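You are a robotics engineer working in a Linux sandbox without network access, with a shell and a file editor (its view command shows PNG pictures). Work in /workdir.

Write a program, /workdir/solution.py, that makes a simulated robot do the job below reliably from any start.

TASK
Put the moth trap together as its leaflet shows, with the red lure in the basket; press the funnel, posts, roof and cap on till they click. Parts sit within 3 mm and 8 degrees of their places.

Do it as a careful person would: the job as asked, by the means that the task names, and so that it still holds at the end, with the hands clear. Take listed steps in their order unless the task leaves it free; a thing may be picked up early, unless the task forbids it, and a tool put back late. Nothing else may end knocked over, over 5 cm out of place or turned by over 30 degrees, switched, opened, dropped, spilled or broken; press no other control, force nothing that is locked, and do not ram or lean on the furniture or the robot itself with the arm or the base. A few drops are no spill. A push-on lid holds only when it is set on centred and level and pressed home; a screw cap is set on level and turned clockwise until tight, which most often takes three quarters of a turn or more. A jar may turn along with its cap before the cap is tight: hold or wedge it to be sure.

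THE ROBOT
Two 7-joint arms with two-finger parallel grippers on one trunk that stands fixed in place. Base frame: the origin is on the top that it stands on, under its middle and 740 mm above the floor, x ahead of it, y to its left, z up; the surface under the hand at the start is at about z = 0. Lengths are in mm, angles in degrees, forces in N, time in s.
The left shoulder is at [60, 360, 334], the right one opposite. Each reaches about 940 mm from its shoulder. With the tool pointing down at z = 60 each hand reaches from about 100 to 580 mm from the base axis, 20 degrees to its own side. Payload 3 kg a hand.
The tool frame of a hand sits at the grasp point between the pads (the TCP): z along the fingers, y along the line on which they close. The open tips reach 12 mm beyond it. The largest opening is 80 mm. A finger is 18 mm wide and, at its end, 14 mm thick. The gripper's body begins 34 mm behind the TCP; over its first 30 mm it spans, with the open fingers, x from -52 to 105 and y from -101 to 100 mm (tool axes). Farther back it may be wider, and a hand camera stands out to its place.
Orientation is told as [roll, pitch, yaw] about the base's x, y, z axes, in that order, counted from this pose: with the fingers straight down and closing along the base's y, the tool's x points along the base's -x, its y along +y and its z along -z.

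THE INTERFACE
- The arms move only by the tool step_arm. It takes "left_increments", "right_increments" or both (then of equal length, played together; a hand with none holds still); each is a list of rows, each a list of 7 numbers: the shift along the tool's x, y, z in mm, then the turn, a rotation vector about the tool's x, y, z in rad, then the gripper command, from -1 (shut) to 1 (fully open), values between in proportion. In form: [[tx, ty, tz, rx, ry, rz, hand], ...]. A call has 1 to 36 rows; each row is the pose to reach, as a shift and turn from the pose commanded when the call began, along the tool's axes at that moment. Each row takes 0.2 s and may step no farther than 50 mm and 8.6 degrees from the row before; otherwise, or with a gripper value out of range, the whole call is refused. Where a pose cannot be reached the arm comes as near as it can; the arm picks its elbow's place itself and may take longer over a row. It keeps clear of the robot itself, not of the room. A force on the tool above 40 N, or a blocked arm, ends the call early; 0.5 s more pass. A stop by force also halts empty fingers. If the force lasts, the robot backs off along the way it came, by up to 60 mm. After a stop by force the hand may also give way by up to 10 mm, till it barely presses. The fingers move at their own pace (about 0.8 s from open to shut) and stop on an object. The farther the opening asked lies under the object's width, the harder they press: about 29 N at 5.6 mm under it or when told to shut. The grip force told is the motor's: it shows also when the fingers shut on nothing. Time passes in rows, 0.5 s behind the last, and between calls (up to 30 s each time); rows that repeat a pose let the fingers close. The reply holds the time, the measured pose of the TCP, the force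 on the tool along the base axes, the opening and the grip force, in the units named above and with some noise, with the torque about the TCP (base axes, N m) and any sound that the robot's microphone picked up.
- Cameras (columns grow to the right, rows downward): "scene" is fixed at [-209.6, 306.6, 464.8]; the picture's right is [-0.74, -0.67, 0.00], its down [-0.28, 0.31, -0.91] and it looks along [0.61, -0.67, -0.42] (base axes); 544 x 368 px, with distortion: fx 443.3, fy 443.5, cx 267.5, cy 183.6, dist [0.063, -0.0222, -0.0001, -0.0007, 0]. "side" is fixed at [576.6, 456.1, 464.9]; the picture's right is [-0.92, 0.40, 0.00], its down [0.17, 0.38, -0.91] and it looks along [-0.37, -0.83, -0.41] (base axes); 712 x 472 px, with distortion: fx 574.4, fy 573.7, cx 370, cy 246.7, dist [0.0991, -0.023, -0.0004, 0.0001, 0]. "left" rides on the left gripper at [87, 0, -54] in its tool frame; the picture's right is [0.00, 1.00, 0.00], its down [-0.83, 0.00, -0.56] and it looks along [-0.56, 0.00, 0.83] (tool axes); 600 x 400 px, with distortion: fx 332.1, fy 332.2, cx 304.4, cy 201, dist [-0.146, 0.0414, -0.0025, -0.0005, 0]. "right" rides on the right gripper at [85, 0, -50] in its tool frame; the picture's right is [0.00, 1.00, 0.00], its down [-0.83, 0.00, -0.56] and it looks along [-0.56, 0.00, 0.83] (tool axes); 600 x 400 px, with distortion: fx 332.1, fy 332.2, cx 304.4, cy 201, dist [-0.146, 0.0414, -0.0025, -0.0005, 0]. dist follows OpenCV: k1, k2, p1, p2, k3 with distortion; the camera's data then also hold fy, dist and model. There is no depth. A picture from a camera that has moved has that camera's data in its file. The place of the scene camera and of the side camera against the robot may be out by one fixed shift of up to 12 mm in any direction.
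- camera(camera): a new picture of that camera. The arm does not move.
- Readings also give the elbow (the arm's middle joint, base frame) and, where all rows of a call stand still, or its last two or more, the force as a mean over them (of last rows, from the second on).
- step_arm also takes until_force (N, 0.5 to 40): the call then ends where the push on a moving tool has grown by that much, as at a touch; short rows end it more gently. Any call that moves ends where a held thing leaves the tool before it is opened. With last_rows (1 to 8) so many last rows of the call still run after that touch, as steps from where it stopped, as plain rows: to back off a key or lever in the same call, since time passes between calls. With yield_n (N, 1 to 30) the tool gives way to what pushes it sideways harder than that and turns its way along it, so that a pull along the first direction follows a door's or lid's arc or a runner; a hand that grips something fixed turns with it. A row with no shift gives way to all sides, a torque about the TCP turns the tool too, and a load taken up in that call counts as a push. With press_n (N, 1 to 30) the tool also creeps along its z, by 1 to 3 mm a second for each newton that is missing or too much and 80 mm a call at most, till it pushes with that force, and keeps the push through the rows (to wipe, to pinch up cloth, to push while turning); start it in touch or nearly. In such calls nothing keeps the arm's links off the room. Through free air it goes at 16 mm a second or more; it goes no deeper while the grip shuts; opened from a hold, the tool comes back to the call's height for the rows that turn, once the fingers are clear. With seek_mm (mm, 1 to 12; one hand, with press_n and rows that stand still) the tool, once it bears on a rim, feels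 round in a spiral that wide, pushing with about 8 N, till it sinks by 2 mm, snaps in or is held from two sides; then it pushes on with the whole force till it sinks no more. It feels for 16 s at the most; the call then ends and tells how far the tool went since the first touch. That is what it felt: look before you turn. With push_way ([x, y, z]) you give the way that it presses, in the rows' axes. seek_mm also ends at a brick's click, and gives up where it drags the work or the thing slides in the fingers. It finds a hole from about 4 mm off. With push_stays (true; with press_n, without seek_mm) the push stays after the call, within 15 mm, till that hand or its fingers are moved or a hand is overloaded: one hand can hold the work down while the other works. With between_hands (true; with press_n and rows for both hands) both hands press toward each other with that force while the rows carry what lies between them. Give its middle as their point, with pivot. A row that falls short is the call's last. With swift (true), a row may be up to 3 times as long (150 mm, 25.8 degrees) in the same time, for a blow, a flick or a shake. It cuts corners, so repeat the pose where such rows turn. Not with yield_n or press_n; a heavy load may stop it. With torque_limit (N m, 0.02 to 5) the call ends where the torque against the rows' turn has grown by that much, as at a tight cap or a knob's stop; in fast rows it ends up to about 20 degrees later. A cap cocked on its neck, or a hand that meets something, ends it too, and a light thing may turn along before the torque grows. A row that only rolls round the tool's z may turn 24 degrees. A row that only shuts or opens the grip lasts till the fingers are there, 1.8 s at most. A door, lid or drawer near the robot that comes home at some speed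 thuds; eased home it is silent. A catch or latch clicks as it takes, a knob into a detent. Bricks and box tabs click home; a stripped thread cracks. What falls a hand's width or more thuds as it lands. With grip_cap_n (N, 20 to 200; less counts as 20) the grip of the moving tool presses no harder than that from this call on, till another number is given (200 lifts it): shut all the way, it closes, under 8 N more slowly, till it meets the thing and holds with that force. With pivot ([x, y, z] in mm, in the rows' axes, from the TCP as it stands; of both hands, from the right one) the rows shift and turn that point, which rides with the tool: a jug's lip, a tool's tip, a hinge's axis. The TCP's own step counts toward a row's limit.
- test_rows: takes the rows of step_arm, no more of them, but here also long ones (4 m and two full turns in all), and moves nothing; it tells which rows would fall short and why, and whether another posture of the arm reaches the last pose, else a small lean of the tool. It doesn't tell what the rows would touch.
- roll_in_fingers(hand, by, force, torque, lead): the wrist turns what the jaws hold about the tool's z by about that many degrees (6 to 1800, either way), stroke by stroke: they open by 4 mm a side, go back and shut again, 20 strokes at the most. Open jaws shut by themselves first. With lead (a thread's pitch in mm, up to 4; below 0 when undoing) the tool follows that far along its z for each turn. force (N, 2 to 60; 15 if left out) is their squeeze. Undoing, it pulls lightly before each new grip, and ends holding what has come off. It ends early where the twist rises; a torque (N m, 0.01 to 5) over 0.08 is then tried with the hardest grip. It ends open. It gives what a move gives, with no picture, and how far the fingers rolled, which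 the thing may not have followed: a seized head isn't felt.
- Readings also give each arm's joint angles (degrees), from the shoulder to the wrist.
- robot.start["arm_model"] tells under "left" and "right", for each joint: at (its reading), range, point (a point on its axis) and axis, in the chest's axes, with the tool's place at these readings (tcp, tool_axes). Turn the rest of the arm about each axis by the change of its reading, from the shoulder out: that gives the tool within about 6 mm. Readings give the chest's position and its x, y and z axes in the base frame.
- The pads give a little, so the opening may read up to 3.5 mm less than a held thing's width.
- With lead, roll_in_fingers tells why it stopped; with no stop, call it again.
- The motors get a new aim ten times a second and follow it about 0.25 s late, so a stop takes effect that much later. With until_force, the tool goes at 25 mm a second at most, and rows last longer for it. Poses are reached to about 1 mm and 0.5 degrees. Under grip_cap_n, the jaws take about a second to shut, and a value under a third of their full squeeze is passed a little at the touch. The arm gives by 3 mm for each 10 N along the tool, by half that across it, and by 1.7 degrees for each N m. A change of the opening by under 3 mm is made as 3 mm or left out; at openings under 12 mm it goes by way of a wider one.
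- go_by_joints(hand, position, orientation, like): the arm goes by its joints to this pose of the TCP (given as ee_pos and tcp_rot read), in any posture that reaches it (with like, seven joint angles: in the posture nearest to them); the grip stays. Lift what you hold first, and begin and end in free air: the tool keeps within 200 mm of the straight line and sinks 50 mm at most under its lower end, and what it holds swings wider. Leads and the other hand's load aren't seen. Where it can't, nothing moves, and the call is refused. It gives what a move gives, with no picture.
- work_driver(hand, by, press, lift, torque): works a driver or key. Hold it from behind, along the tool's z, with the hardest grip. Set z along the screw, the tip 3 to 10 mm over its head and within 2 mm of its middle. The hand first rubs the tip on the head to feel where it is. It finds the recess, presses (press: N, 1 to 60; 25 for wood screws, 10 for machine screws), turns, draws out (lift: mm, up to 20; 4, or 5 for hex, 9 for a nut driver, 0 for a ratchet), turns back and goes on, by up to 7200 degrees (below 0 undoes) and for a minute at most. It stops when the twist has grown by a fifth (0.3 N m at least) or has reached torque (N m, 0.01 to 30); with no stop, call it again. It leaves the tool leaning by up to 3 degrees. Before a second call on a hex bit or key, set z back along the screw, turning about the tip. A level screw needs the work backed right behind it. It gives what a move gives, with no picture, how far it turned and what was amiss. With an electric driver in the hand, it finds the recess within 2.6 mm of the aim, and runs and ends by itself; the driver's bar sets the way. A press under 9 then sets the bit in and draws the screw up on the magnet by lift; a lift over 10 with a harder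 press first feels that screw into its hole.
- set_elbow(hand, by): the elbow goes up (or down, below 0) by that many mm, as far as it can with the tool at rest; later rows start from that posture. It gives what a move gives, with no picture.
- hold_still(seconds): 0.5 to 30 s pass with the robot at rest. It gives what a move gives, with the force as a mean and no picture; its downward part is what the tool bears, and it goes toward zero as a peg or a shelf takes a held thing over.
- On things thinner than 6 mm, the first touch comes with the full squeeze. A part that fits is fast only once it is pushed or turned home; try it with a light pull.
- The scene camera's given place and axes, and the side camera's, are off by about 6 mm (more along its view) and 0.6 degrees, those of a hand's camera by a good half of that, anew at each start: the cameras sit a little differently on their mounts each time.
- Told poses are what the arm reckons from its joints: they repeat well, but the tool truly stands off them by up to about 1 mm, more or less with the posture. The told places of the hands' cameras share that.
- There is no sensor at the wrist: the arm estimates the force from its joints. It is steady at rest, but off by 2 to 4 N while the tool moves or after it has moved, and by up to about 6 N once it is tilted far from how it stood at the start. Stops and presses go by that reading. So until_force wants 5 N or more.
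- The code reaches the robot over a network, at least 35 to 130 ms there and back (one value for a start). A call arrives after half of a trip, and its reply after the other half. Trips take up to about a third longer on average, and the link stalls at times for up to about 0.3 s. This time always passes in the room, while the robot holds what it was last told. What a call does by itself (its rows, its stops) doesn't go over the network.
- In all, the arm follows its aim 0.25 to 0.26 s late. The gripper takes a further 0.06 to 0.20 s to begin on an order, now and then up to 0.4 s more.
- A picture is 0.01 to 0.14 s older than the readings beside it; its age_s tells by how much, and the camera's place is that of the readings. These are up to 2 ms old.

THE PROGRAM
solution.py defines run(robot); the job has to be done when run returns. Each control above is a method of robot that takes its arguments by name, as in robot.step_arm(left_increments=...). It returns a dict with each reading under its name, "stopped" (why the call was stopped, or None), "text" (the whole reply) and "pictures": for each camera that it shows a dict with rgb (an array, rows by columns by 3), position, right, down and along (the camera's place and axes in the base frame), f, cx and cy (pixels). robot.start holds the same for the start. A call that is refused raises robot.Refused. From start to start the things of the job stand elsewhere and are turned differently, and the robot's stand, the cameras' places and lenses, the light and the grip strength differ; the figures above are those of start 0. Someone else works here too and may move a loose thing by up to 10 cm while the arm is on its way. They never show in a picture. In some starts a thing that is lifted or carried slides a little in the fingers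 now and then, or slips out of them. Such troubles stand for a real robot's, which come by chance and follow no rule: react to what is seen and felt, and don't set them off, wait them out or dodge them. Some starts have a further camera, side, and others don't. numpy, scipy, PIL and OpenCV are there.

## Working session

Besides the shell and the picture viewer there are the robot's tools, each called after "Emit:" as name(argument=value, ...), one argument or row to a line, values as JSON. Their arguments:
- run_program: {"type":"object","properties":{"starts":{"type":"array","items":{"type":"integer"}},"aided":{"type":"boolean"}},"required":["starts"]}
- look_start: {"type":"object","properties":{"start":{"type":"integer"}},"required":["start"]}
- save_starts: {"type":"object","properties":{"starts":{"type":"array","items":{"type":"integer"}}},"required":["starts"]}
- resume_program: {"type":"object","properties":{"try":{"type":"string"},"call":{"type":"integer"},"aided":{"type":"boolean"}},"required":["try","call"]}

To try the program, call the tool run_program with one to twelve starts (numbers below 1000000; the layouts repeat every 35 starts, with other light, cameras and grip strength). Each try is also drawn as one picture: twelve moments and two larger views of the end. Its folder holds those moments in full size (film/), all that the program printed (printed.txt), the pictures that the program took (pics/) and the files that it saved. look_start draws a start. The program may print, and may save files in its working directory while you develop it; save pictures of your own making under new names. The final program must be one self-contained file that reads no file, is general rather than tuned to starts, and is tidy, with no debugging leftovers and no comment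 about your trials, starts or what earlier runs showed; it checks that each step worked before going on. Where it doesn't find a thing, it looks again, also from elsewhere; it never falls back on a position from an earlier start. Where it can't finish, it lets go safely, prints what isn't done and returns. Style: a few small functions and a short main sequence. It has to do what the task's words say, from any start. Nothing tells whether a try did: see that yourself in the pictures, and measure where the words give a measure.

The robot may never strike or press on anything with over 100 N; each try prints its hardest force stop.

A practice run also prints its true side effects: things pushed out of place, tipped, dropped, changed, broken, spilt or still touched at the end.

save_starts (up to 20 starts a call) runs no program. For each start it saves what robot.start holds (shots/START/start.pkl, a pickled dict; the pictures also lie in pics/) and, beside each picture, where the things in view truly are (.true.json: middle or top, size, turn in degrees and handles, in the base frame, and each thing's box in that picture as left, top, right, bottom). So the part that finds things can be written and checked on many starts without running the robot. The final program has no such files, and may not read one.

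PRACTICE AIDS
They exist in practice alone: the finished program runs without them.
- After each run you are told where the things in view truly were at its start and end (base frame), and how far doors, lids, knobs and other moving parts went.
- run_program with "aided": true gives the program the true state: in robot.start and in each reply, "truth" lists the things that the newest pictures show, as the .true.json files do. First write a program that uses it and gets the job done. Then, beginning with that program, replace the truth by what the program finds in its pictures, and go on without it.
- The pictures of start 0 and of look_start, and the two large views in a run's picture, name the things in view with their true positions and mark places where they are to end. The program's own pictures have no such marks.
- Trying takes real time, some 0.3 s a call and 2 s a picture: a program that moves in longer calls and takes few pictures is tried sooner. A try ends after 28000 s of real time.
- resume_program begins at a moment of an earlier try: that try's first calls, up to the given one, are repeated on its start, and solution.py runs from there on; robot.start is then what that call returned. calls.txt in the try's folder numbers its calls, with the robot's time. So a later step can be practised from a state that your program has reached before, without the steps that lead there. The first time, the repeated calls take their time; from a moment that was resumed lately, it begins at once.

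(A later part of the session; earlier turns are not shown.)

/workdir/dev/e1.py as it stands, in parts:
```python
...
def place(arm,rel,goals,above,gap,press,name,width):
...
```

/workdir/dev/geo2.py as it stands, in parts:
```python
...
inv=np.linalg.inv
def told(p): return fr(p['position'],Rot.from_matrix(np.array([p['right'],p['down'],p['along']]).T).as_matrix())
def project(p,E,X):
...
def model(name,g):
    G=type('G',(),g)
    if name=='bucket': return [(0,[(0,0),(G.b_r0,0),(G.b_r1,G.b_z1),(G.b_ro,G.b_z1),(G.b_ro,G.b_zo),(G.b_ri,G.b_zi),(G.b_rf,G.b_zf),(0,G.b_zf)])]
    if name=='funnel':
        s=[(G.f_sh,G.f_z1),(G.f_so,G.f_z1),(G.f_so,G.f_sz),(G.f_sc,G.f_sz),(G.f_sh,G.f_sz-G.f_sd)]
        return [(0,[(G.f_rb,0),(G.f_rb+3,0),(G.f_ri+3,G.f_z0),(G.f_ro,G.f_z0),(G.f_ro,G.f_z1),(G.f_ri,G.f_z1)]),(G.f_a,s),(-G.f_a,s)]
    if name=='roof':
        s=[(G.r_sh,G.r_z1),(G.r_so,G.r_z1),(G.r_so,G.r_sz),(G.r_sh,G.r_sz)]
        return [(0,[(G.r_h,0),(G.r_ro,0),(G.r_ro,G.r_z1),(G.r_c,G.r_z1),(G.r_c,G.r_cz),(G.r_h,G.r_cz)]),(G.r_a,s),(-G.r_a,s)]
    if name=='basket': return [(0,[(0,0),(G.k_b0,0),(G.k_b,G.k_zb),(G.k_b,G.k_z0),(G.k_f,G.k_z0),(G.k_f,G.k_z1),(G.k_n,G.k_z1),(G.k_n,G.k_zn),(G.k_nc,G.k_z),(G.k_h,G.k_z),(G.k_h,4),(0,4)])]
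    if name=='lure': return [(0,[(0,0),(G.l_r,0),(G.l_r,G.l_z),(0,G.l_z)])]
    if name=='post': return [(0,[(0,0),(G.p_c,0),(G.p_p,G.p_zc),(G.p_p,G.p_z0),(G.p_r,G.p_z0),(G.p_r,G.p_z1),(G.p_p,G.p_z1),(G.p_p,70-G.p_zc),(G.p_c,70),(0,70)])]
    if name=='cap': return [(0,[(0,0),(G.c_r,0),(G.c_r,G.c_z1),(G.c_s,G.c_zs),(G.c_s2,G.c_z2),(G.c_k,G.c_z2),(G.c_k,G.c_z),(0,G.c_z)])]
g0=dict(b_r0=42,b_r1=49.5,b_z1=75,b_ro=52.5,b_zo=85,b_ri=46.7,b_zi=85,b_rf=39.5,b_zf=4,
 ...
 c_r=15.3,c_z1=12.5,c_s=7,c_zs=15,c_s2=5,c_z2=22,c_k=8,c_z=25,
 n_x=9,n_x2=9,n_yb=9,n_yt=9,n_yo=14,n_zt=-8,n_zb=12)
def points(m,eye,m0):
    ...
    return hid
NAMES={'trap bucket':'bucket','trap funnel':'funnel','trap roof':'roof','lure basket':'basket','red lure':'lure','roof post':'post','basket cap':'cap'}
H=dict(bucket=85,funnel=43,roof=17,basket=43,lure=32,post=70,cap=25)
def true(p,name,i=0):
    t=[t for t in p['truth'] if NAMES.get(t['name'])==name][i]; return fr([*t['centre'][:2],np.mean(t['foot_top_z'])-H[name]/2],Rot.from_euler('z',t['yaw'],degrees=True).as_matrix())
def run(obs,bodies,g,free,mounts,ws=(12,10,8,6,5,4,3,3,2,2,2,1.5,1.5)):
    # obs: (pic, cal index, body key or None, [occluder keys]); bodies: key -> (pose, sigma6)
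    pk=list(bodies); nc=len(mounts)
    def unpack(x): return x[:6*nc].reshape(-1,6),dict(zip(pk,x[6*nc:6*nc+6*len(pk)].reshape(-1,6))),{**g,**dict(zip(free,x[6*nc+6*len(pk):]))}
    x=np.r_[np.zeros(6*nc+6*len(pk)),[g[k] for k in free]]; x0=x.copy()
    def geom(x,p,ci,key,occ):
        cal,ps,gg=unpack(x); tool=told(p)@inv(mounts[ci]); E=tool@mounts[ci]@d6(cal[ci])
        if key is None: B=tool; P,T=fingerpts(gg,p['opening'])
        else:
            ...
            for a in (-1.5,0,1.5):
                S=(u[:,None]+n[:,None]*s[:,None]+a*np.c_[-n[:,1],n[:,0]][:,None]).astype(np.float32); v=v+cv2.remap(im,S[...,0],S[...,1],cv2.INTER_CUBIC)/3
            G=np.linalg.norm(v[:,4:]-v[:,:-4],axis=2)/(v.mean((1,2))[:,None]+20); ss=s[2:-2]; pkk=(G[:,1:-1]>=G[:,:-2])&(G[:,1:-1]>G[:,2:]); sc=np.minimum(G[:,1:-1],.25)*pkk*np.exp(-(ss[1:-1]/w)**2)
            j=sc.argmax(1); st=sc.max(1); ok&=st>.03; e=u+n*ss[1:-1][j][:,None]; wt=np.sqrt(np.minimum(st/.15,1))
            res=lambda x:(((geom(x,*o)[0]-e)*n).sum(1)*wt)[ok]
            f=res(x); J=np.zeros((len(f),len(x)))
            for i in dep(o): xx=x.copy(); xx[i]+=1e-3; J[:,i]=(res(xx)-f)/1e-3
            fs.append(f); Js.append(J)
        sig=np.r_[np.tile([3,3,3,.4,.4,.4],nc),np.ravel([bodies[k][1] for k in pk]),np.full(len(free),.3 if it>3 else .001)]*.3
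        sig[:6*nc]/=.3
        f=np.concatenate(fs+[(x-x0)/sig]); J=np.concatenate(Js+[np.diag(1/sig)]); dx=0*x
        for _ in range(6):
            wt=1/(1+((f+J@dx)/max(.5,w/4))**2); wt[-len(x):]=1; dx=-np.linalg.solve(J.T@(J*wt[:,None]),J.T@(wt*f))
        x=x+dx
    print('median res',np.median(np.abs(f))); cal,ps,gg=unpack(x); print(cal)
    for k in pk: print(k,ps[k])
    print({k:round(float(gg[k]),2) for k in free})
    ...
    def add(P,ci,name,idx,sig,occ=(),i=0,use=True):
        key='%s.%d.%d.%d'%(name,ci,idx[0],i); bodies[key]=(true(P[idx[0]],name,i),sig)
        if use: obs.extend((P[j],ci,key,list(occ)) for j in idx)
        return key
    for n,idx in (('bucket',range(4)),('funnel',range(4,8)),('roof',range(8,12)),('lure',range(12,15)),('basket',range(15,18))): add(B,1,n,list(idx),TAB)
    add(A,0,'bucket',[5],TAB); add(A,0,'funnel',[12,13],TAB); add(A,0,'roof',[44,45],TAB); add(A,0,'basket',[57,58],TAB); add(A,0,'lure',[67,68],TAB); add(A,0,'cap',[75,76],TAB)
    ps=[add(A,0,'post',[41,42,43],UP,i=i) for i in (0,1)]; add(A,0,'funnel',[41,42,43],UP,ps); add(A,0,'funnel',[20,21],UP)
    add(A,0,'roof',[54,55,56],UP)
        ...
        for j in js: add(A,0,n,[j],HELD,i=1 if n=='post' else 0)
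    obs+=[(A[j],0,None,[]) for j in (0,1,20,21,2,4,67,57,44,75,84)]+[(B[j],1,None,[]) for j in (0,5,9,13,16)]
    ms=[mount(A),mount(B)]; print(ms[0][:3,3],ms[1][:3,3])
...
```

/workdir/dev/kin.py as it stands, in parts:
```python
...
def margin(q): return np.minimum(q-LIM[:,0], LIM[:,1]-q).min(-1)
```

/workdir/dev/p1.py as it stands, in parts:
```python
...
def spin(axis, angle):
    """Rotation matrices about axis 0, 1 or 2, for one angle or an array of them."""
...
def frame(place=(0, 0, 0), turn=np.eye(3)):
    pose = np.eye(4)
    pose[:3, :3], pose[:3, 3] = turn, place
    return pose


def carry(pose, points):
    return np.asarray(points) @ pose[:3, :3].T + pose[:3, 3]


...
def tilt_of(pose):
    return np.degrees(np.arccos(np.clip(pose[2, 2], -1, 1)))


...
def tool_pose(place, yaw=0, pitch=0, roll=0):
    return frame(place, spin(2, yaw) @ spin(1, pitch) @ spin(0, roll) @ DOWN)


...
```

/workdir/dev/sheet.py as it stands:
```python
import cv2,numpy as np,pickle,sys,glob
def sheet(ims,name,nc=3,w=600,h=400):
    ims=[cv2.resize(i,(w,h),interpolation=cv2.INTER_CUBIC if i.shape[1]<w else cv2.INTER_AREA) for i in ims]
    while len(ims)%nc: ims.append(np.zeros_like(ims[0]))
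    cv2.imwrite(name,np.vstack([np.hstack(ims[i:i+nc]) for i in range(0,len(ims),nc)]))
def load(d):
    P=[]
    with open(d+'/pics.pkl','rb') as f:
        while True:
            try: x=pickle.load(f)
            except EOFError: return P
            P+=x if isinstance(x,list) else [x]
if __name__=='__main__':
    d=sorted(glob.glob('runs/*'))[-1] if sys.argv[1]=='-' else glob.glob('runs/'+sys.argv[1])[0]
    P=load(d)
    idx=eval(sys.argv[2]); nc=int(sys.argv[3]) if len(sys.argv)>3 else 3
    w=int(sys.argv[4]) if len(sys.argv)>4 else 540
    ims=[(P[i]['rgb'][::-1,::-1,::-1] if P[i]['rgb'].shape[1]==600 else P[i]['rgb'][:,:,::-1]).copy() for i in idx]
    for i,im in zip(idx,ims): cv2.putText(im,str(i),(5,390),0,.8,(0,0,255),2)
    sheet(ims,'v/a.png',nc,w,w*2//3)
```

View /workdir/v/a.png

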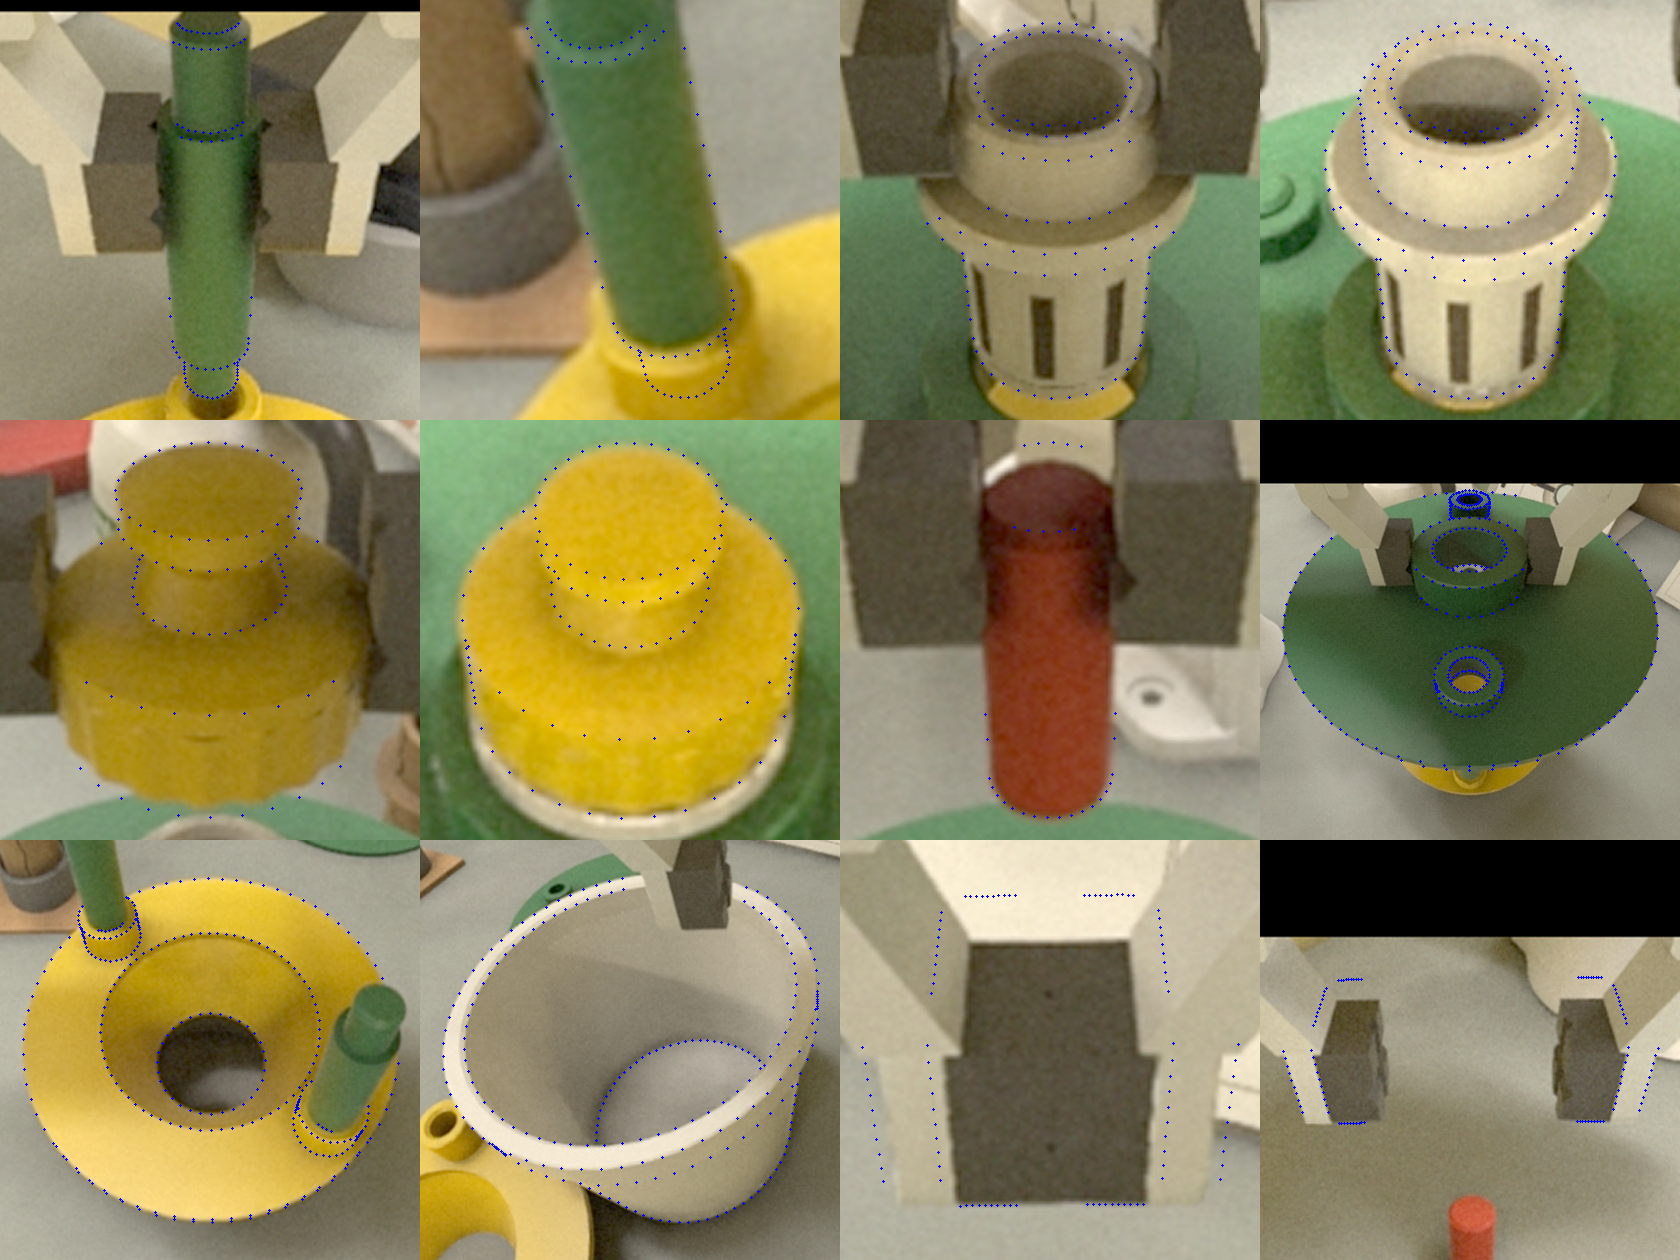

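```bash
cd /workdir; python3 - <<'E'
s=open('dev/geo2.py').read()
s=s.replace("n_x=9,n_x2=9,n_yb=9,n_yt=9,n_yo=14,n_zt=-8,n_zb=12","n_x=8.7,n_x2=8.7,n_yb=9.4,n_yt=9,n_yo=14.3,n_zt=-5.5,n_zb=11.5,c_r0=14.5,l_c=5,l_zc=31")
s=s.replace("(0,0),(G.c_r,0),(G.c_r,G.c_z1)","(0,0),(G.c_r0,0),(G.c_r,G.c_z1)")
s=s.replace("(G.l_r,G.l_z),(0,G.l_z)","(G.l_r,G.l_zc),(G.l_c,G.l_z),(0,G.l_z)")
s=s.replace("(0,1,20,21,2,4,67,57,44,75,84)","(0,1,20,21,2,41,67,57,44,75,84)")
s=s.replace("np.full(len(free),.3 if it>3 else .001)]*.3","np.full(len(free),3 if it>3 else .001)]*.3")
s=s.replace("add(A,0,'cap',[75,76],TAB)","add(A,0,'cap',[75,76],TAB)").replace("(12,10,8,6,5,4,3,3,2,2,2,1.5,1.5)","(12,10,8,6,5,5,4,4,3,3,2,2,2,1.5,1.5)")
s=s.replace("ps=[add(A,0,'post',[41,42,43],UP,i=i) for i in (0,1)]; add(A,0,'funnel',[41,42,43],UP,ps)","f=add(A,0,'funnel',[41,42,43],UP,use=False); ps=[add(A,0,'post',[41,42,43],UP,[f],i=i) for i in (0,1)]; obs+=[(A[j],0,f,ps) for j in (41,42,43)]")
open('dev/geo2.py','w').write(s)
E
python3 dev/geo2.py
```

```text
[ 86.62   0.11 -53.35] [ 86.72   0.04 -53.17]
median res 0.24999999776598997
[[-0.54  2.69 -4.64  0.44  0.28  0.26]
 [ 2.66 -1.85 -1.72 -0.01  0.03 -0.04]]
bucket.1.0.0 [-0.4  -0.37  0.    0.   -0.01 -0.  ]
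funnel.1.4.0 [ 1.02 -0.1  -0.15  0.   -0.01  0.22]
roof.1.8.0 [ 0.32 -0.32  0.23 -0.    0.01 -0.3 ]
lure.1.12.0 [ 0.29  0.26  0.45 -0.   -0.    0.  ]
basket.1.15.0 [ 0.14  0.98  0.46 -0.01 -0.    0.  ]
bucket.0.5.0 [-0.07  0.62 -0.11 -0.02  0.    0.  ]
funnel.0.12.0 [ 0.06 -0.21 -0.11 -0.01 -0.01  0.01]
roof.0.44.0 [ 0.25 -0.03  0.13 -0.01 -0.01 -0.4 ]
basket.0.57.0 [ 0.12  0.47 -0.52 -0.   -0.   -0.  ]
lure.0.67.0 [0.5  0.03 0.24 0.   0.   0.  ]
cap.0.75.0 [-0.73 -0.63 -0.11  0.   -0.    0.  ]
funnel.0.41.0 [-0.32 -0.36 -0.26 -0.04 -0.02 -0.39]
post.0.41.0 [ 0.37 -0.11  0.03  0.01 -0.01 -0.  ]
post.0.41.1 [ 0.15 -0.54  0.04  0.02  0.03  0.  ]
funnel.0.20.0 [-0.12  0.51 -0.13  0.07  0.15 -0.02]
roof.0.54.0 [ 0.24  0.27 -0.68 -0.05  0.14 -0.26]
roof.0.64.0 [-0.55 -0.31 -0.64 -0.04  0.13 -0.26]
basket.0.64.0 [ 0.15  0.39 -0.09  0.11 -0.07  0.  ]
cap.0.84.0 [ 0.19 -0.11 -0.38 -0.03 -0.01 -0.  ]
roof.0.84.0 [-0.21 -0.19 -0.68 -0.05  0.12 -0.03]
post.0.24.1 [-0.15  0.42 -0.07 -0.22 -0.23  0.03]
post.0.25.1 [-0.62  0.59 -0.33  0.1  -0.1  -0.01]
post.0.26.1 [-0.04  0.71 -0.44  0.42 -0.11 -0.04]
basket.0.59.0 [-0.8  -0.11 -0.42 -0.07  0.22 -0.01]
basket.0.60.0 [-0.48  0.42  0.25  0.16  0.12  0.01]
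basket.0.61.0 [-0.02 -0.08 -0.01  0.11  0.14  0.01]
lure.0.69.0 [ 0.49  0.01  0.13  0.14 -0.01 -0.  ]
lure.0.70.0 [ 0.29  0.27  0.13  0.08 -0.05 -0.  ]
cap.0.77.0 [ 0.1  -0.1  -0.68 -0.07  0.05 -0.  ]
cap.0.78.0 [ 0.05  0.38 -0.17 -0.31  0.01 -0.  ]
roof.0.46.0 [-0.13  0.73  0.15  0.2  -0.06 -0.05]
roof.0.47.0 [-0.1   0.02  0.03  0.1   0.11 -0.3 ]
{'b_r0': 42.15, 'b_r1': 50.55, 'b_z1': 75.05, 'b_ro': 52.43, 'b_zo': 84.48, 'b_ri': 46.67, 'b_zi': 83.79, 'b_rf': 39.49, 'b_zf': 3.53, 'f_sh': 5.05, 'f_z1': 29.92, 'f_so': 9.38, 'f_sz': 41.97, 'f_sc': 5.04, 'f_sd': 0.17, 'f_rb': 18.9, 'f_ri': 33.82, 'f_z0': 25.98, 'f_ro': 58.05, 'f_a': 46.07, 'r_sh': 5.38, 'r_z1': 3.73, 'r_so': 8.94, 'r_sz': 10.47, 'r_h': 12.12, 'r_ro': 67.93, 'r_c': 19.92, 'r_cz': 15.6, 'r_a': 46.12, 'k_b0': 11.0, 'k_zb': 1.11, 'k_b': 11.65, 'k_z0': 29.41, 'k_f': 15.81, 'k_z1': 33.85, 'k_n': 11.58, 'k_zn': 41.62, 'k_nc': 8.89, 'k_z': 42.6, 'k_h': 8.89, 'l_r': 5.86, 'l_z': 30.32, 'p_r': 6.86, 'p_z0': 12.77, 'p_z1': 56.94, 'p_p': 4.93, 'p_c': 3.89, 'p_zc': 1.27, 'c_r': 15.53, 'c_z1': 11.89, 'c_s': 6.99, 'c_zs': 13.36, 'c_s2': 4.7, 'c_z2': 20.84, 'c_k': 7.98, 'c_z': 23.89, 'n_x': 8.9, 'n_x2': 7.78, 'n_yb': 9.37, 'n_yt': 7.94, 'n_yo': 14.31, 'n_zt': -5.47, 'n_zb': 9.97, 'c_r0': 15.39, 'l_c': 5.95, 'l_zc': 30.32}
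```

```bash
cd /workdir
cat > dev/p3.py <<'E'


# ---------------------------------------------------------------- the parts

class Shape:
    """A body made of outlines of (radius, height), each turned about an upright axis at an offset along x."""

    def __init__(self, outline, socket=()):
        self.outlines = [(0, outline)] + [(side * SOCKETS_AT, socket) for side in (-1, 1) if socket]
        self.radius, self.height = np.max(outline + list(socket), 0)
        self.sections = []
        for offset, corners in self.outlines:
            section = np.zeros((900, 900), np.uint8)
            cv2.fillPoly(section, [np.int32([(10 * r if r else -9, 10 * z + 10) for r, z in corners])], 1)
            self.sections.append((offset, cv2.erode(section, np.ones((3, 3))) > 0))

    def holds(self, points):
        x, y, z = np.moveaxis(points, -1, 0)
        return np.any([section[np.int32(10 * z + 10.5).clip(0, 899), np.int32(10 * np.hypot(x - offset, y)).clip(0, 899)]
                       for offset, section in self.sections], 0)

    def edges(self, eye):
        """Points on the rims and on the contours seen from the eye, and the directions of these lines."""
        points, ways = [], []
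        for offset, corners in self.outlines:
            x, y, z = eye - (offset, 0, 0)
            for (r0, z0), (r1, z1) in zip(corners, corners[1:] + corners[:1]):
                if r0:
                    around = spin(2, np.arange(0, 360, 6 if r0 > 25 else 12))
                    points.append(around @ (r0, 0, z0) + (offset, 0, 0))
                    ways.append(around[:, :, 1])
                if r0 and z1 - z0 > 4:
                    half = np.arccos(np.clip((r0 + (r1 - r0) * (z - z0) / (z1 - z0)) / np.hypot(x, y), -1, 1))
                    for side in spin(2, np.degrees(np.arctan2(y, x) + np.array([half, -half]))):
                        line, way = along(side @ (r0, 0, z0), side @ (r1, 0, z1))
                        points.append(line + (offset, 0, 0))
                        ways.append(way)
        return np.concatenate(points), np.concatenate(ways)


def along(start, end, gap=1.5):
    """Points spread along a line, and its direction at each."""
    length = np.linalg.norm(np.subtract(end, start))
    points = np.linspace(start, end, 3 + min(int(length / gap), 20))[1:-1]
    return points, np.tile(np.subtract(end, start) / length, (len(points), 1))


class Fingers:
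    """The two fingers at an opening, in the tool's frame."""

    PAD_EDGES = [((8.9, 9.4, -4.5), (8.9, 9.4, 9)), ((8.9, 14.3, -4.5), (8.9, 14.3, 9)), ((8, 7.9, -5.5), (-7, 7.9, -5.5)),
                 ((8.9, 1.5, 10), (8.9, 9, 10)), ((-7.8, 1.5, -5.5), (-7.8, 7.5, -5.5))]

    def __init__(self, opening):
        self.opening = opening

    def holds(self, points):
        x, y, z = np.moveaxis(points, -1, 0)
        y, flare = np.abs(y) - self.opening / 2, np.maximum(0, -5 - z)
        return (np.abs(x) < 10.5 + 0.15 * flare) & (z < 12) & (y > -1) & (y < 16 + 0.6 * flare)

    def edges(self, eye):
        lines = [along(*(np.add(ends, (0, self.opening / 2, 0)) * (1, side, 1)), gap=0.7)
                 for ends in self.PAD_EDGES for side in (-1, 1)]
        return [np.concatenate(column) for column in zip(*lines)]


SOCKETS_AT = 46
BUCKET = Shape([(0, 0), (42.1, 0), (49.8, 75), (52.4, 75), (52.4, 84.3), (46.7, 84.1), (39.5, 3.5), (0, 3.5)])
FUNNEL = Shape([(18.9, 0), (22, 0), (37, 26), (58, 26), (58, 29.9), (33.8, 29.9)],
               [(5.1, 29.9), (9.4, 29.9), (9.4, 42), (5.1, 42)])
POST = Shape([(0, 0), (3.9, 0), (4.9, 1.3), (4.9, 12.9), (6.9, 12.9), (6.9, 57), (4.9, 57), (4.9, 68.7), (3.9, 70), (0, 70)])
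ROOF = Shape([(12.1, 0), (67.9, 0), (67.9, 3.8), (19.9, 3.8), (19.9, 15.7), (12.1, 15.7)],
             [(5.4, 3.8), (8.9, 3.8), (8.9, 10.5), (5.4, 10.5)])
BASKET = Shape([(0, 0), (10.7, 0), (11.6, 1.2), (11.6, 29.5), (15.9, 29.5), (15.9, 33.5), (11.6, 33.5), (11.6, 41.8),
                (8.8, 42.6), (8.8, 4), (0, 4)])
LURE = Shape([(0, 0), (5.9, 0), (5.9, 30.3), (0, 30.3)])
CAP = Shape([(0, 0), (15.4, 0), (15.5, 11.9), (7, 13.4), (4.7, 20.8), (8, 20.8), (8, 23.9), (0, 23.9)])


# ---------------------------------------------------------------- seeing

def nudge(change):
    """The pose for a small shift and a turn, given as six numbers."""
    return frame(change[:3], Rotation.from_rotvec(np.radians(change[3:])).as_matrix())


def camera_pose(picture):
    axes = np.transpose([picture["right"], picture["down"], picture["along"]])
    return frame(picture["position"], Rotation.from_matrix(axes).as_matrix())


class View:
    """A picture of the hand camera, with the poses of the camera and the tool."""

    def __init__(self, picture, eye, tool, opening):
        self.picture, self.eye, self.tool, self.opening = picture, eye, tool, opening
        self.image = cv2.GaussianBlur(picture["rgb"].astype(np.float32), (0, 0), 0.8)

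    def project(self, points):
        x, y, z = np.moveaxis(carry(np.linalg.inv(self.eye), points), -1, 0)
        x, y = x / np.maximum(z, 1e-3), y / np.maximum(z, 1e-3)
        k1, k2, p1, p2, k3 = self.picture["dist"]
        r = np.minimum(x * x + y * y, 2)
        gain = 1 + r * (k1 + r * (k2 + r * k3)) + 2 * (p1 * y + p2 * x).clip(-0.1, 0.1)
        return np.stack([self.picture["f"] * (x * gain + p2 * r) + self.picture["cx"],
                         self.picture["fy"] * (y * gain + p1 * r) + self.picture["cy"]], -1)

    def shows(self, points, solids=()):
        """Which points lie in the picture and are not hidden by these (shape, pose) pairs."""
        seen = (np.abs(self.project(points) / self.image.shape[1::-1] - 0.5) < 0.49).all(-1)
        rays = self.eye[:3, 3] - points[seen]
        rays = points[seen, None] + (rays / np.linalg.norm(rays, axis=1)[:, None])[:, None] * RAY_STEPS[:, None]
        for shape, pose in solids:
            open_rays = ~shape.holds(carry(np.linalg.inv(pose), rays)).any(1)
            seen[seen], rays = open_rays, rays[open_rays]
        return seen

    def edge_strength(self, pixels, normals, reach):
        """How sharp an edge there is, from 0 to 1, at every half pixel up to reach along the normals."""
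        steps = np.arange(-reach - 0.5, reach + 0.6, 0.5)[:, None]
        lines = [pixels[:, None] + normals[:, None] * steps + aside * normals[:, None, ::-1] * (1, -1) for aside in (-1.5, 0, 1.5)]
        colours = np.mean([cv2.remap(self.image, np.float32(line), None, cv2.INTER_CUBIC, borderMode=cv2.BORDER_REPLICATE)
                           for line in lines], 0)
        slope = np.linalg.norm(colours[:, 2:] - colours[:, :-2], axis=2)
        nearby = cv2.dilate(slope, np.ones((1, 13)))
        return slope ** 2 / (nearby + 1e-6) / (nearby + 2 + 0.03 * cv2.blur(colours.mean(2), (13, 1)))


RAY_STEPS = np.r_[np.arange(1, 20, 0.7), np.arange(20, 190, 1.7)]


def fit(view, bodies, pose, spread, hiding=()):
    """Lays (shape, relative pose) bodies onto the picture's edges, from a pose that is known to within spread.

    Gives the pose and how well the edges agree, from 0 to 1. With hiding=None every edge counts as seen.
    """
    rng, spread = np.random.default_rng(0), np.array(spread, float)
    change, quality = np.zeros(6), 0.0
    for scope in (1, 0.3, 0.1):
        now = pose @ nudge(change)
        lines = [(shape.edges(carry(np.linalg.inv(now @ place), view.eye[:3, 3])), place) for shape, place in bodies]
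        points = np.concatenate([carry(place, line[0]) for line, place in lines])
        ways = np.concatenate([line[1] @ place[:3, :3].T for line, place in lines])
        solids = [] if hiding is None else [(Fingers(view.opening), view.tool), *hiding, *((s, now @ p) for s, p in bodies)]
        seen = view.shows(carry(now, points), solids)
        if seen.sum() < 25:
            return pose, 0.0
        points, pixels = points[seen], view.project(carry(now, points[seen]))
        normals = (view.project(carry(now, points + 0.01 * ways[seen])) - pixels)[:, ::-1] * (1, -1)
        normals /= np.linalg.norm(normals, axis=1)[:, None] + 1e-12
        slopes = np.array([((view.project(carry(pose @ nudge(change + 0.01 * unit), points)) - pixels) * normals).sum(1) / 0.01
                           for unit in np.eye(6)])
        reach = int(3 + min(60, 3 * scope * np.linalg.norm(slopes.T * spread, axis=1).max()))
        strength = view.edge_strength(pixels, normals, reach)
        trials = rng.normal(size=(3000 if scope == 1 else 600, 6)) * spread * 1.3 * scope
        for _ in range(7):
            at = (2 * (trials @ slopes + reach)).clip(0, 4 * reach - 0.01)
            below, rows = at.astype(int), np.arange(len(points))
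            agreement = (strength[rows, below] * (below + 1 - at) + strength[rows, below + 1] * (at - below)).mean(1)
            best = np.argsort((((trials + change) / spread) ** 2).sum(1) - 200 * agreement)[:16]
            step, quality = trials[best[0]], agreement[best[0]]
            trials = np.r_[trials[best], np.repeat(trials[best], 20, 0)
                           + rng.normal(size=(320, 16)) @ (trials[best] - trials[best].mean(0)) / 6]
        change += step
    return pose @ nudge(change), quality
E
cat > dev/lib.py <<'E'
# offline access to the final-style parts
import sys,glob,time; sys.path.insert(0,'/workdir/dev')
from sheet import sheet,load
import os
for _f in ('p1','p2','p3','p4'):
    if os.path.exists('/workdir/dev/%s.py'%_f): exec(compile(open('/workdir/dev/%s.py'%_f).read(),_f,'exec'))
np.set_printoptions(suppress=True,precision=2,linewidth=170)
inv=np.linalg.inv
SH={'trap bucket':BUCKET,'trap funnel':FUNNEL,'trap roof':ROOF,'lure basket':BASKET,'red lure':LURE,'roof post':POST,'basket cap':CAP}
def tpose(t): return frame([*t['centre'][:2],np.mean(t['foot_top_z'])-SH[t['name']].height/2-.4*(t['name']!='roof post')],spin(2,t['yaw']))
def six(T): return np.r_[T[:3,3],np.degrees(Rotation.from_matrix(T[:3,:3]).as_rotvec())]
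def getmount(P):
    for p in P:
        if 'tool' not in p: p['tool']=tool_pose(p['ee'],*p['rpy'][::-1])
        p.setdefault('opening',80)
    M=np.array([inv(p['tool'])@camera_pose(p) for p in P]); return frame(np.median(M[:,:3,3],0),Rotation.from_matrix(M[:,:3,:3]).mean().as_matrix())
def mkview(p,M,C=np.eye(4)):
    tool=camera_pose(p)@inv(M); return View(p,tool@C@M,tool,p['opening'])
def fingercal(p,M,sp=(3,3,3,.15,.15,.15)):
    v=mkview(p,M); T,q=fit(v,[(Fingers(p['opening']),np.eye(4))],v.tool,sp,None); return inv(T)@v.tool,q
def overlay(v,bodies,size=400,pad=.6):
    U=[]
    for s,T in bodies:
        P=carry(T,s.edges(carry(inv(T),v.eye[:3,3]))[0]); U.append(v.project(P[v.shows(P,[(Fingers(v.opening),v.tool)]+bodies if isinstance(s,Shape) else [])]))
    u=np.concatenate(U)
    if len(u)<2: u=np.array([[0,0],[600,400.]])
    c=(u.min(0)+u.max(0))/2; k=size/2/max(20,(u.max(0)-u.min(0)).max()*pad); h=size/2
    im=cv2.warpAffine(v.picture['rgb'][:,:,::-1],np.array([[-k,0,h+k*c[0]],[0,-k,h+k*c[1]]]),(size,size),flags=cv2.INTER_CUBIC); im=np.clip(255*(im/max(1,im.max()))**.6,0,255).astype(np.uint8)
    for a in (h-k*(u-c)).round().astype(int): cv2.circle(im,tuple(map(int,a)),1,(255,0,0),-1)
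    return im
E
cat > dev/t4.py <<'E'
from lib import *
for d,idx,cal in (('runs/010_start16',(0,1,20,21,41,42,43,2,67,57,44,75,84),[-0.54,2.69,-4.64,0.44,0.28,0.26]),('runs/006_start4',(0,2,5,9,13,16),[2.66,-1.85,-1.72,-0.01,0.03,-0.04])):
    P=load(d); M=getmount(P); print('ref',six(M@nudge(np.array(cal))@inv(M)))
    for i in idx:
        t=time.time(); C,q=fingercal(P[i],M); print(i,P[i]['opening'],six(C),q.round(2),round(time.time()-t,2))
for d in sorted(glob.glob('runs/007*')):
    P=load(d); M=getmount(P); r=[fingercal(p,M) for p in P]; c=np.array([six(x[0]) for x in r]); print(d,np.median(c,0),c.std(0),np.array([x[1] for x in r]))
E
python3 dev/t4.py
```

```text
ref [ 0.8  -0.27 -4.69 -0.38  0.44  0.06]Traceback (most recent call last):
  File "/workdir/dev/t4.py", line 5, in <module>
    t=time.time(); C,q=fingercal(P[i],M); print(i,P[i]['opening'],six(C),q.round(2),round(time.time()-t,2))
                       ~~~~~~~~~^^^^^^^^
  File "/workdir/dev/lib.py", line 20, in fingercal
    v=mkview(p,M); T,q=fit(v,[(Fingers(p['opening']),np.eye(4))],v.tool,sp,None); return inv(T)@v.tool,q
                       ~~~^^^^^^^^^^^^^^^^^^^^^^^^^^^^^^^^^^^^^^^^^^^^^^^^^^^^^^
  File "p3", line 155, in fit
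  File "p3", line 127, in edge_strength
ValueError: operands could not be broadcast together with shapes (162,157) (162,159) 
```

```bash
cd /workdir; sed -i 's/cv2.blur(colours.mean(2), (13, 1))/cv2.blur(colours[:, 1:-1].mean(2), (13, 1))/' dev/p3.py; python3 dev/t4.py
```

```text
ref [ 0.8  -0.27 -4.69 -0.38  0.44  0.06]
0 80.0 [ 0.85 -0.26 -4.74 -0.19  0.01  0.14] 0.89 0.07
1 80.0 [ 0.81 -0.3  -4.72 -0.3   0.05  0.14] 0.84 0.04
20 80.0 [ 0.87 -0.29 -4.73 -0.19 -0.05  0.12] 0.82 0.05
21 80.0 [ 0.85 -0.3  -4.73 -0.19  0.02  0.12] 0.84 0.05
41 36.0 [ 0.89 -0.26 -4.72 -0.09  0.03 -0.01] 0.82 0.05
42 36.0 [ 0.95 -0.26 -4.74 -0.17 -0.03  0.07] 0.83 0.05
43 36.0 [ 0.91 -0.25 -4.68 -0.13 -0.    0.07] 0.83 0.04
2 34.4 [ 0.86 -0.23 -4.69 -0.18 -0.03  0.08] 0.87 0.05
67 33.6 [ 0.84 -0.24 -4.66 -0.12 -0.01  0.03] 0.85 0.05
57 44.0 [ 0.59 -0.21 -4.51 -0.14 -0.    0.06] 0.84 0.05
44 60.0 [ 0.95 -0.28 -4.76 -0.2   0.    0.1 ] 0.85 0.04
75 50.4 [ 0.95 -0.29 -4.77 -0.15  0.01  0.13] 0.86 0.04
84 49.6 [ 0.85 -0.28 -4.69 -0.15 -0.    0.09] 0.84 0.04
ref [ 2.49  2.74 -0.4  -0.   -0.01 -0.05]
0 80.0 [ 2.45  2.72 -0.43  0.02 -0.01 -0.01] 0.85 0.04
2 80.0 [ 2.44  2.78 -0.28  0.02  0.03  0.06] 0.74 0.04
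5 80.0 [ 2.39  2.73 -0.36 -0.03  0.02  0.02] 0.84 0.04
9 80.0 [ 2.46  2.73 -0.44  0.05  0.02  0.03] 0.86 0.04
13 80.0 [ 2.48  2.76 -0.4   0.01  0.01 -0.02] 0.8 0.04
16 80.0 [ 2.42  2.69 -0.38  0.05 -0.03 -0.  ] 0.84 0.04
runs/007_start14 [ 0.22 -3.78 -1.69 -0.29 -0.01  0.21] [0.04 0.02 0.02 0.02 0.02 0.03] [0.88 0.89 0.89 0.87 0.84 0.84]
runs/007_start2 [ 0.51 -0.34 -3.58 -0.25 -0.03  0.17] [0.05 0.03 0.03 0.04 0.05 0.05] [0.83 0.88 0.81 0.87 0.85 0.8 ]
runs/007_start29 [-4.09  0.64  0.07  0.01 -0.01 -0.01] [0.03 0.04 0.03 0.06 0.06 0.08] [0.9  0.88 0.84 0.87 0.83 0.86]
runs/007_start32 [ 1.46  0.55  2.43 -0.16 -0.1   0.09] [0.04 0.03 0.02 0.04 0.07 0.04] [0.8  0.87 0.8  0.87 0.84 0.79]
runs/007_start40 [ 2.74  3.46  3.44  0.12  0.02 -0.09] [0.03 0.02 0.03 0.03 0.03 0.02] [0.84 0.86 0.8  0.85 0.8  0.85]
runs/007_start58 [-3.85  0.4   2.92 -0.06  0.01  0.05] [0.02 0.04 0.02 0.04 0.06 0.04] [0.85 0.87 0.82 0.88 0.82 0.84]
runs/007_start61 [-0.84 -0.62  4.68 -0.02  0.01 -0.02] [0.03 0.02 0.03 0.02 0.04 0.03] [0.86 0.86 0.79 0.86 0.82 0.82]
runs/007_start68 [ 4.98  3.28  0.91  0.08  0.01 -0.08] [0.01 0.02 0.01 0.03 0.06 0.05] [0.84 0.84 0.86 0.84 0.8  0.8 ]
runs/007_start77 [ 3.2  -0.91  2.1   0.04 -0.03 -0.03] [0.05 0.02 0.02 0.01 0.03 0.02] [0.8  0.86 0.79 0.82 0.72 0.8 ]
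runs/007_start86 [ 0.64  2.35 -0.59  0.06 -0.01 -0.03] [0.04 0.01 0.03 0.03 0.02 0.02] [0.78 0.85 0.83 0.86 0.81 0.79]
runs/007_start9 [ 5.78  4.98  2.29  0.04 -0.03 -0.  ] [1.81 1.02 3.48 0.09 0.06 0.03] [0.38 0.87 0.51 0.34 0.42 0.4 ]
runs/007_start97 [ 1.08  2.85 -1.45  0.16  0.02 -0.14] [0.03 0.01 0.02 0.01 0.01 0.02] [0.88 0.88 0.84 0.89 0.8  0.84]
```

```bash
cd /workdir; python3 - <<'E'
s=open('dev/p3.py').read()
s=s.replace("""        strength = view.edge_strength(pixels, normals, reach)
""","""        sharp = view.edge_strength(pixels, normals, reach)
""").replace("""        for _ in range(7):
""","""        for blur in reach / 6 * np.array([1, 0.7, 0.5, 0.3, 0.1, 0.01, 0.01, 0.01]):
            strength = cv2.GaussianBlur(sharp, (121, 1), blur) * np.hypot(1, blur / 2)
""")
open('dev/p3.py','w').write(s)
E
cat > dev/t5.py <<'E'
from lib import *
P=load('runs/007_start9'); M=getmount(P)
for p in P: C,q=fingercal(p,M,(4,4,4,.15,.15,.15)); print(six(C),q)
rng=np.random.default_rng(1)
def trial(P,M,C,i,name,k=0,sp=(3,3,.7,.3,.3,3),hid=()):
    v=mkview(P[i],M,C); t=[t for t in P[i]['truth'] if t['name']==name][k]; T=tpose(t); R=[]; t0=time.time()
    H=[(SH[t['name']],tpose(t)) for t in P[i]['truth'] if t['name'] in hid]
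    for _ in range(8):
        F,q=fit(v,[(SH[name],np.eye(4))],T@nudge(rng.normal(size=6)*sp*[1,1,.3,0,0,1]),sp,H); R.append([*(F[:3,3]-T[:3,3]),tilt_of(F),six(inv(T)@F)[5]*(len(SH[name].outlines)>1),q])
    R=np.array(R); m=np.median(R,0); print(i,name,m,'sd',R.std(0)[[0,1,2,4]],'bad',(np.abs(R-m)[:,:2].max(1)>.6).sum(),round((time.time()-t0)/8,2))
P=load('runs/010_start16'); M=getmount(P); C,q=fingercal(P[0],M)
for i,n,k in [(2,'trap bucket',0),(5,'trap bucket',0),(11,'trap bucket',0),(12,'trap funnel',0),(13,'trap funnel',0),(20,'trap funnel',0),(22,'roof post',1),(23,'roof post',1),(32,'roof post',0),(33,'roof post',0),(44,'trap roof',0),(45,'trap roof',0),(54,'trap roof',0),(57,'lure basket',0),(58,'lure basket',0),(67,'red lure',0),(68,'red lure',0),(75,'basket cap',0),(76,'basket cap',0),(26,'roof post',1),(61,'lure basket',0),(71,'red lure',0),(79,'basket cap',0),(48,'trap roof',0)]: trial(P,M,C,i,n,k)
E
python3 dev/t5.py
```

```text
[ 1.89  7.05  3.34  0.   -0.04 -0.15] 0.8522095322396919
[-6.58 -3.72 -1.28 -0.05 -0.02  0.07] 0.2918488195337049
[-2.66 -1.23 -3.99  0.09  0.   -0.02] 0.3488377114971889
[ 1.92  7.02  3.3  -0.08  0.11 -0.19] 0.8531457639770601
[ 1.93  7.05  3.31  0.   -0.03 -0.09] 0.8188297933311711
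[ 1.89  7.02  3.32 -0.11 -0.05 -0.25] 0.8197665778222043
2 trap bucket [ 0.87 -0.23 -0.54  0.58  0.    0.59] sd [0.14 0.03 0.08 0.  ] bad 0 0.05
5 trap bucket [ 1.27 -0.33 -0.36  0.52  0.    0.68] sd [0.05 0.03 0.04 0.  ] bad 0 0.06
11 trap bucket [ 1.46  0.77 -0.27  0.56  0.    0.68] sd [0.05 0.06 0.05 0.  ] bad 0 0.06
12 trap funnel [-0.24  1.03 -0.21  0.38 -0.15  0.66] sd [0.02 0.03 0.04 0.04] bad 0 0.1
13 trap funnel [-0.17  0.61 -0.35  0.45  0.1   0.61] sd [0.03 0.02 0.02 0.02] bad 0 0.08
20 trap funnel [-0.06 -0.44 -0.04  0.32 -0.17  0.67] sd [0.02 0.01 0.03 0.03] bad 0 0.11
22 roof post [-0.62  0.66 -0.77  0.21  0.    0.53] sd [0.38 0.1  0.27 0.  ] bad 1 0.05
23 roof post [-0.27  0.44 -0.54  0.26  0.    0.5 ] sd [0.1  0.04 0.09 0.  ] bad 0 0.04
32 roof post [ 1.02  0.35 -0.87  0.2   0.    0.54] sd [0.1  0.11 0.11 0.  ] bad 0 0.05
33 roof post [ 0.22 -0.11 -0.31  0.41  0.    0.47] sd [0.21 0.24 0.13 0.  ] bad 0 0.04
44 trap roof [ 0.43  0.12  0.08  0.29 -0.6   0.58] sd [0.02 0.05 0.1  2.39] bad 0 0.11
45 trap roof [-0.14 -0.22 -0.    0.47 -0.56  0.57] sd [0.02 0.03 0.05 0.03] bad 0 0.1
54 trap roof [ 0.3  -0.72 -0.78  0.3  -0.53  0.52] sd [0.05 0.03 0.05 3.  ] bad 0 0.11
57 lure basket [-0.78  0.27 -0.27  0.12  0.    0.64] sd [0.1  0.11 0.2  0.  ] bad 0 0.05
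58 lure basket [-0.11 -0.37 -0.15  0.29  0.    0.55] sd [1.99 2.63 0.09 0.  ] bad 2 0.04
67 red lure [-1.37 -0.37 -0.61  0.25  0.    0.76] sd [0.12 0.06 0.16 0.  ] bad 0 0.03
68 red lure [-1.14 -0.69 -0.56  0.17  0.    0.59] sd [0.21 0.16 0.23 0.  ] bad 0 0.02
75 basket cap [-0.38 -0.05 -0.49  0.22  0.    0.66] sd [0.15 0.03 0.17 0.  ] bad 0 0.03
76 basket cap [ 0.94  0.1  -0.88  0.2   0.    0.54] sd [0.11 0.04 0.06 0.  ] bad 0 0.03
26 roof post [ 0.04  0.52 -0.37  0.1   0.    0.56] sd [0.05 0.06 0.07 0.  ] bad 0 0.04
61 lure basket [-0.13  0.25  0.16  0.3   0.    0.58] sd [0.09 0.07 0.14 0.  ] bad 0 0.04
71 red lure [-0.86  0.34 -0.72  0.17  0.    0.66] sd [2.57 1.93 0.4  0.  ] bad 2 0.02
79 basket cap [ 0.26  0.8  -0.58  0.1   0.    0.65] sd [0.06 0.12 0.08 0.  ] bad 0 0.03
48 trap roof [-0.24 -0.37 -0.    0.57 -0.48  0.55] sd [0.02 0.01 0.02 0.02] bad 0 0.1
```

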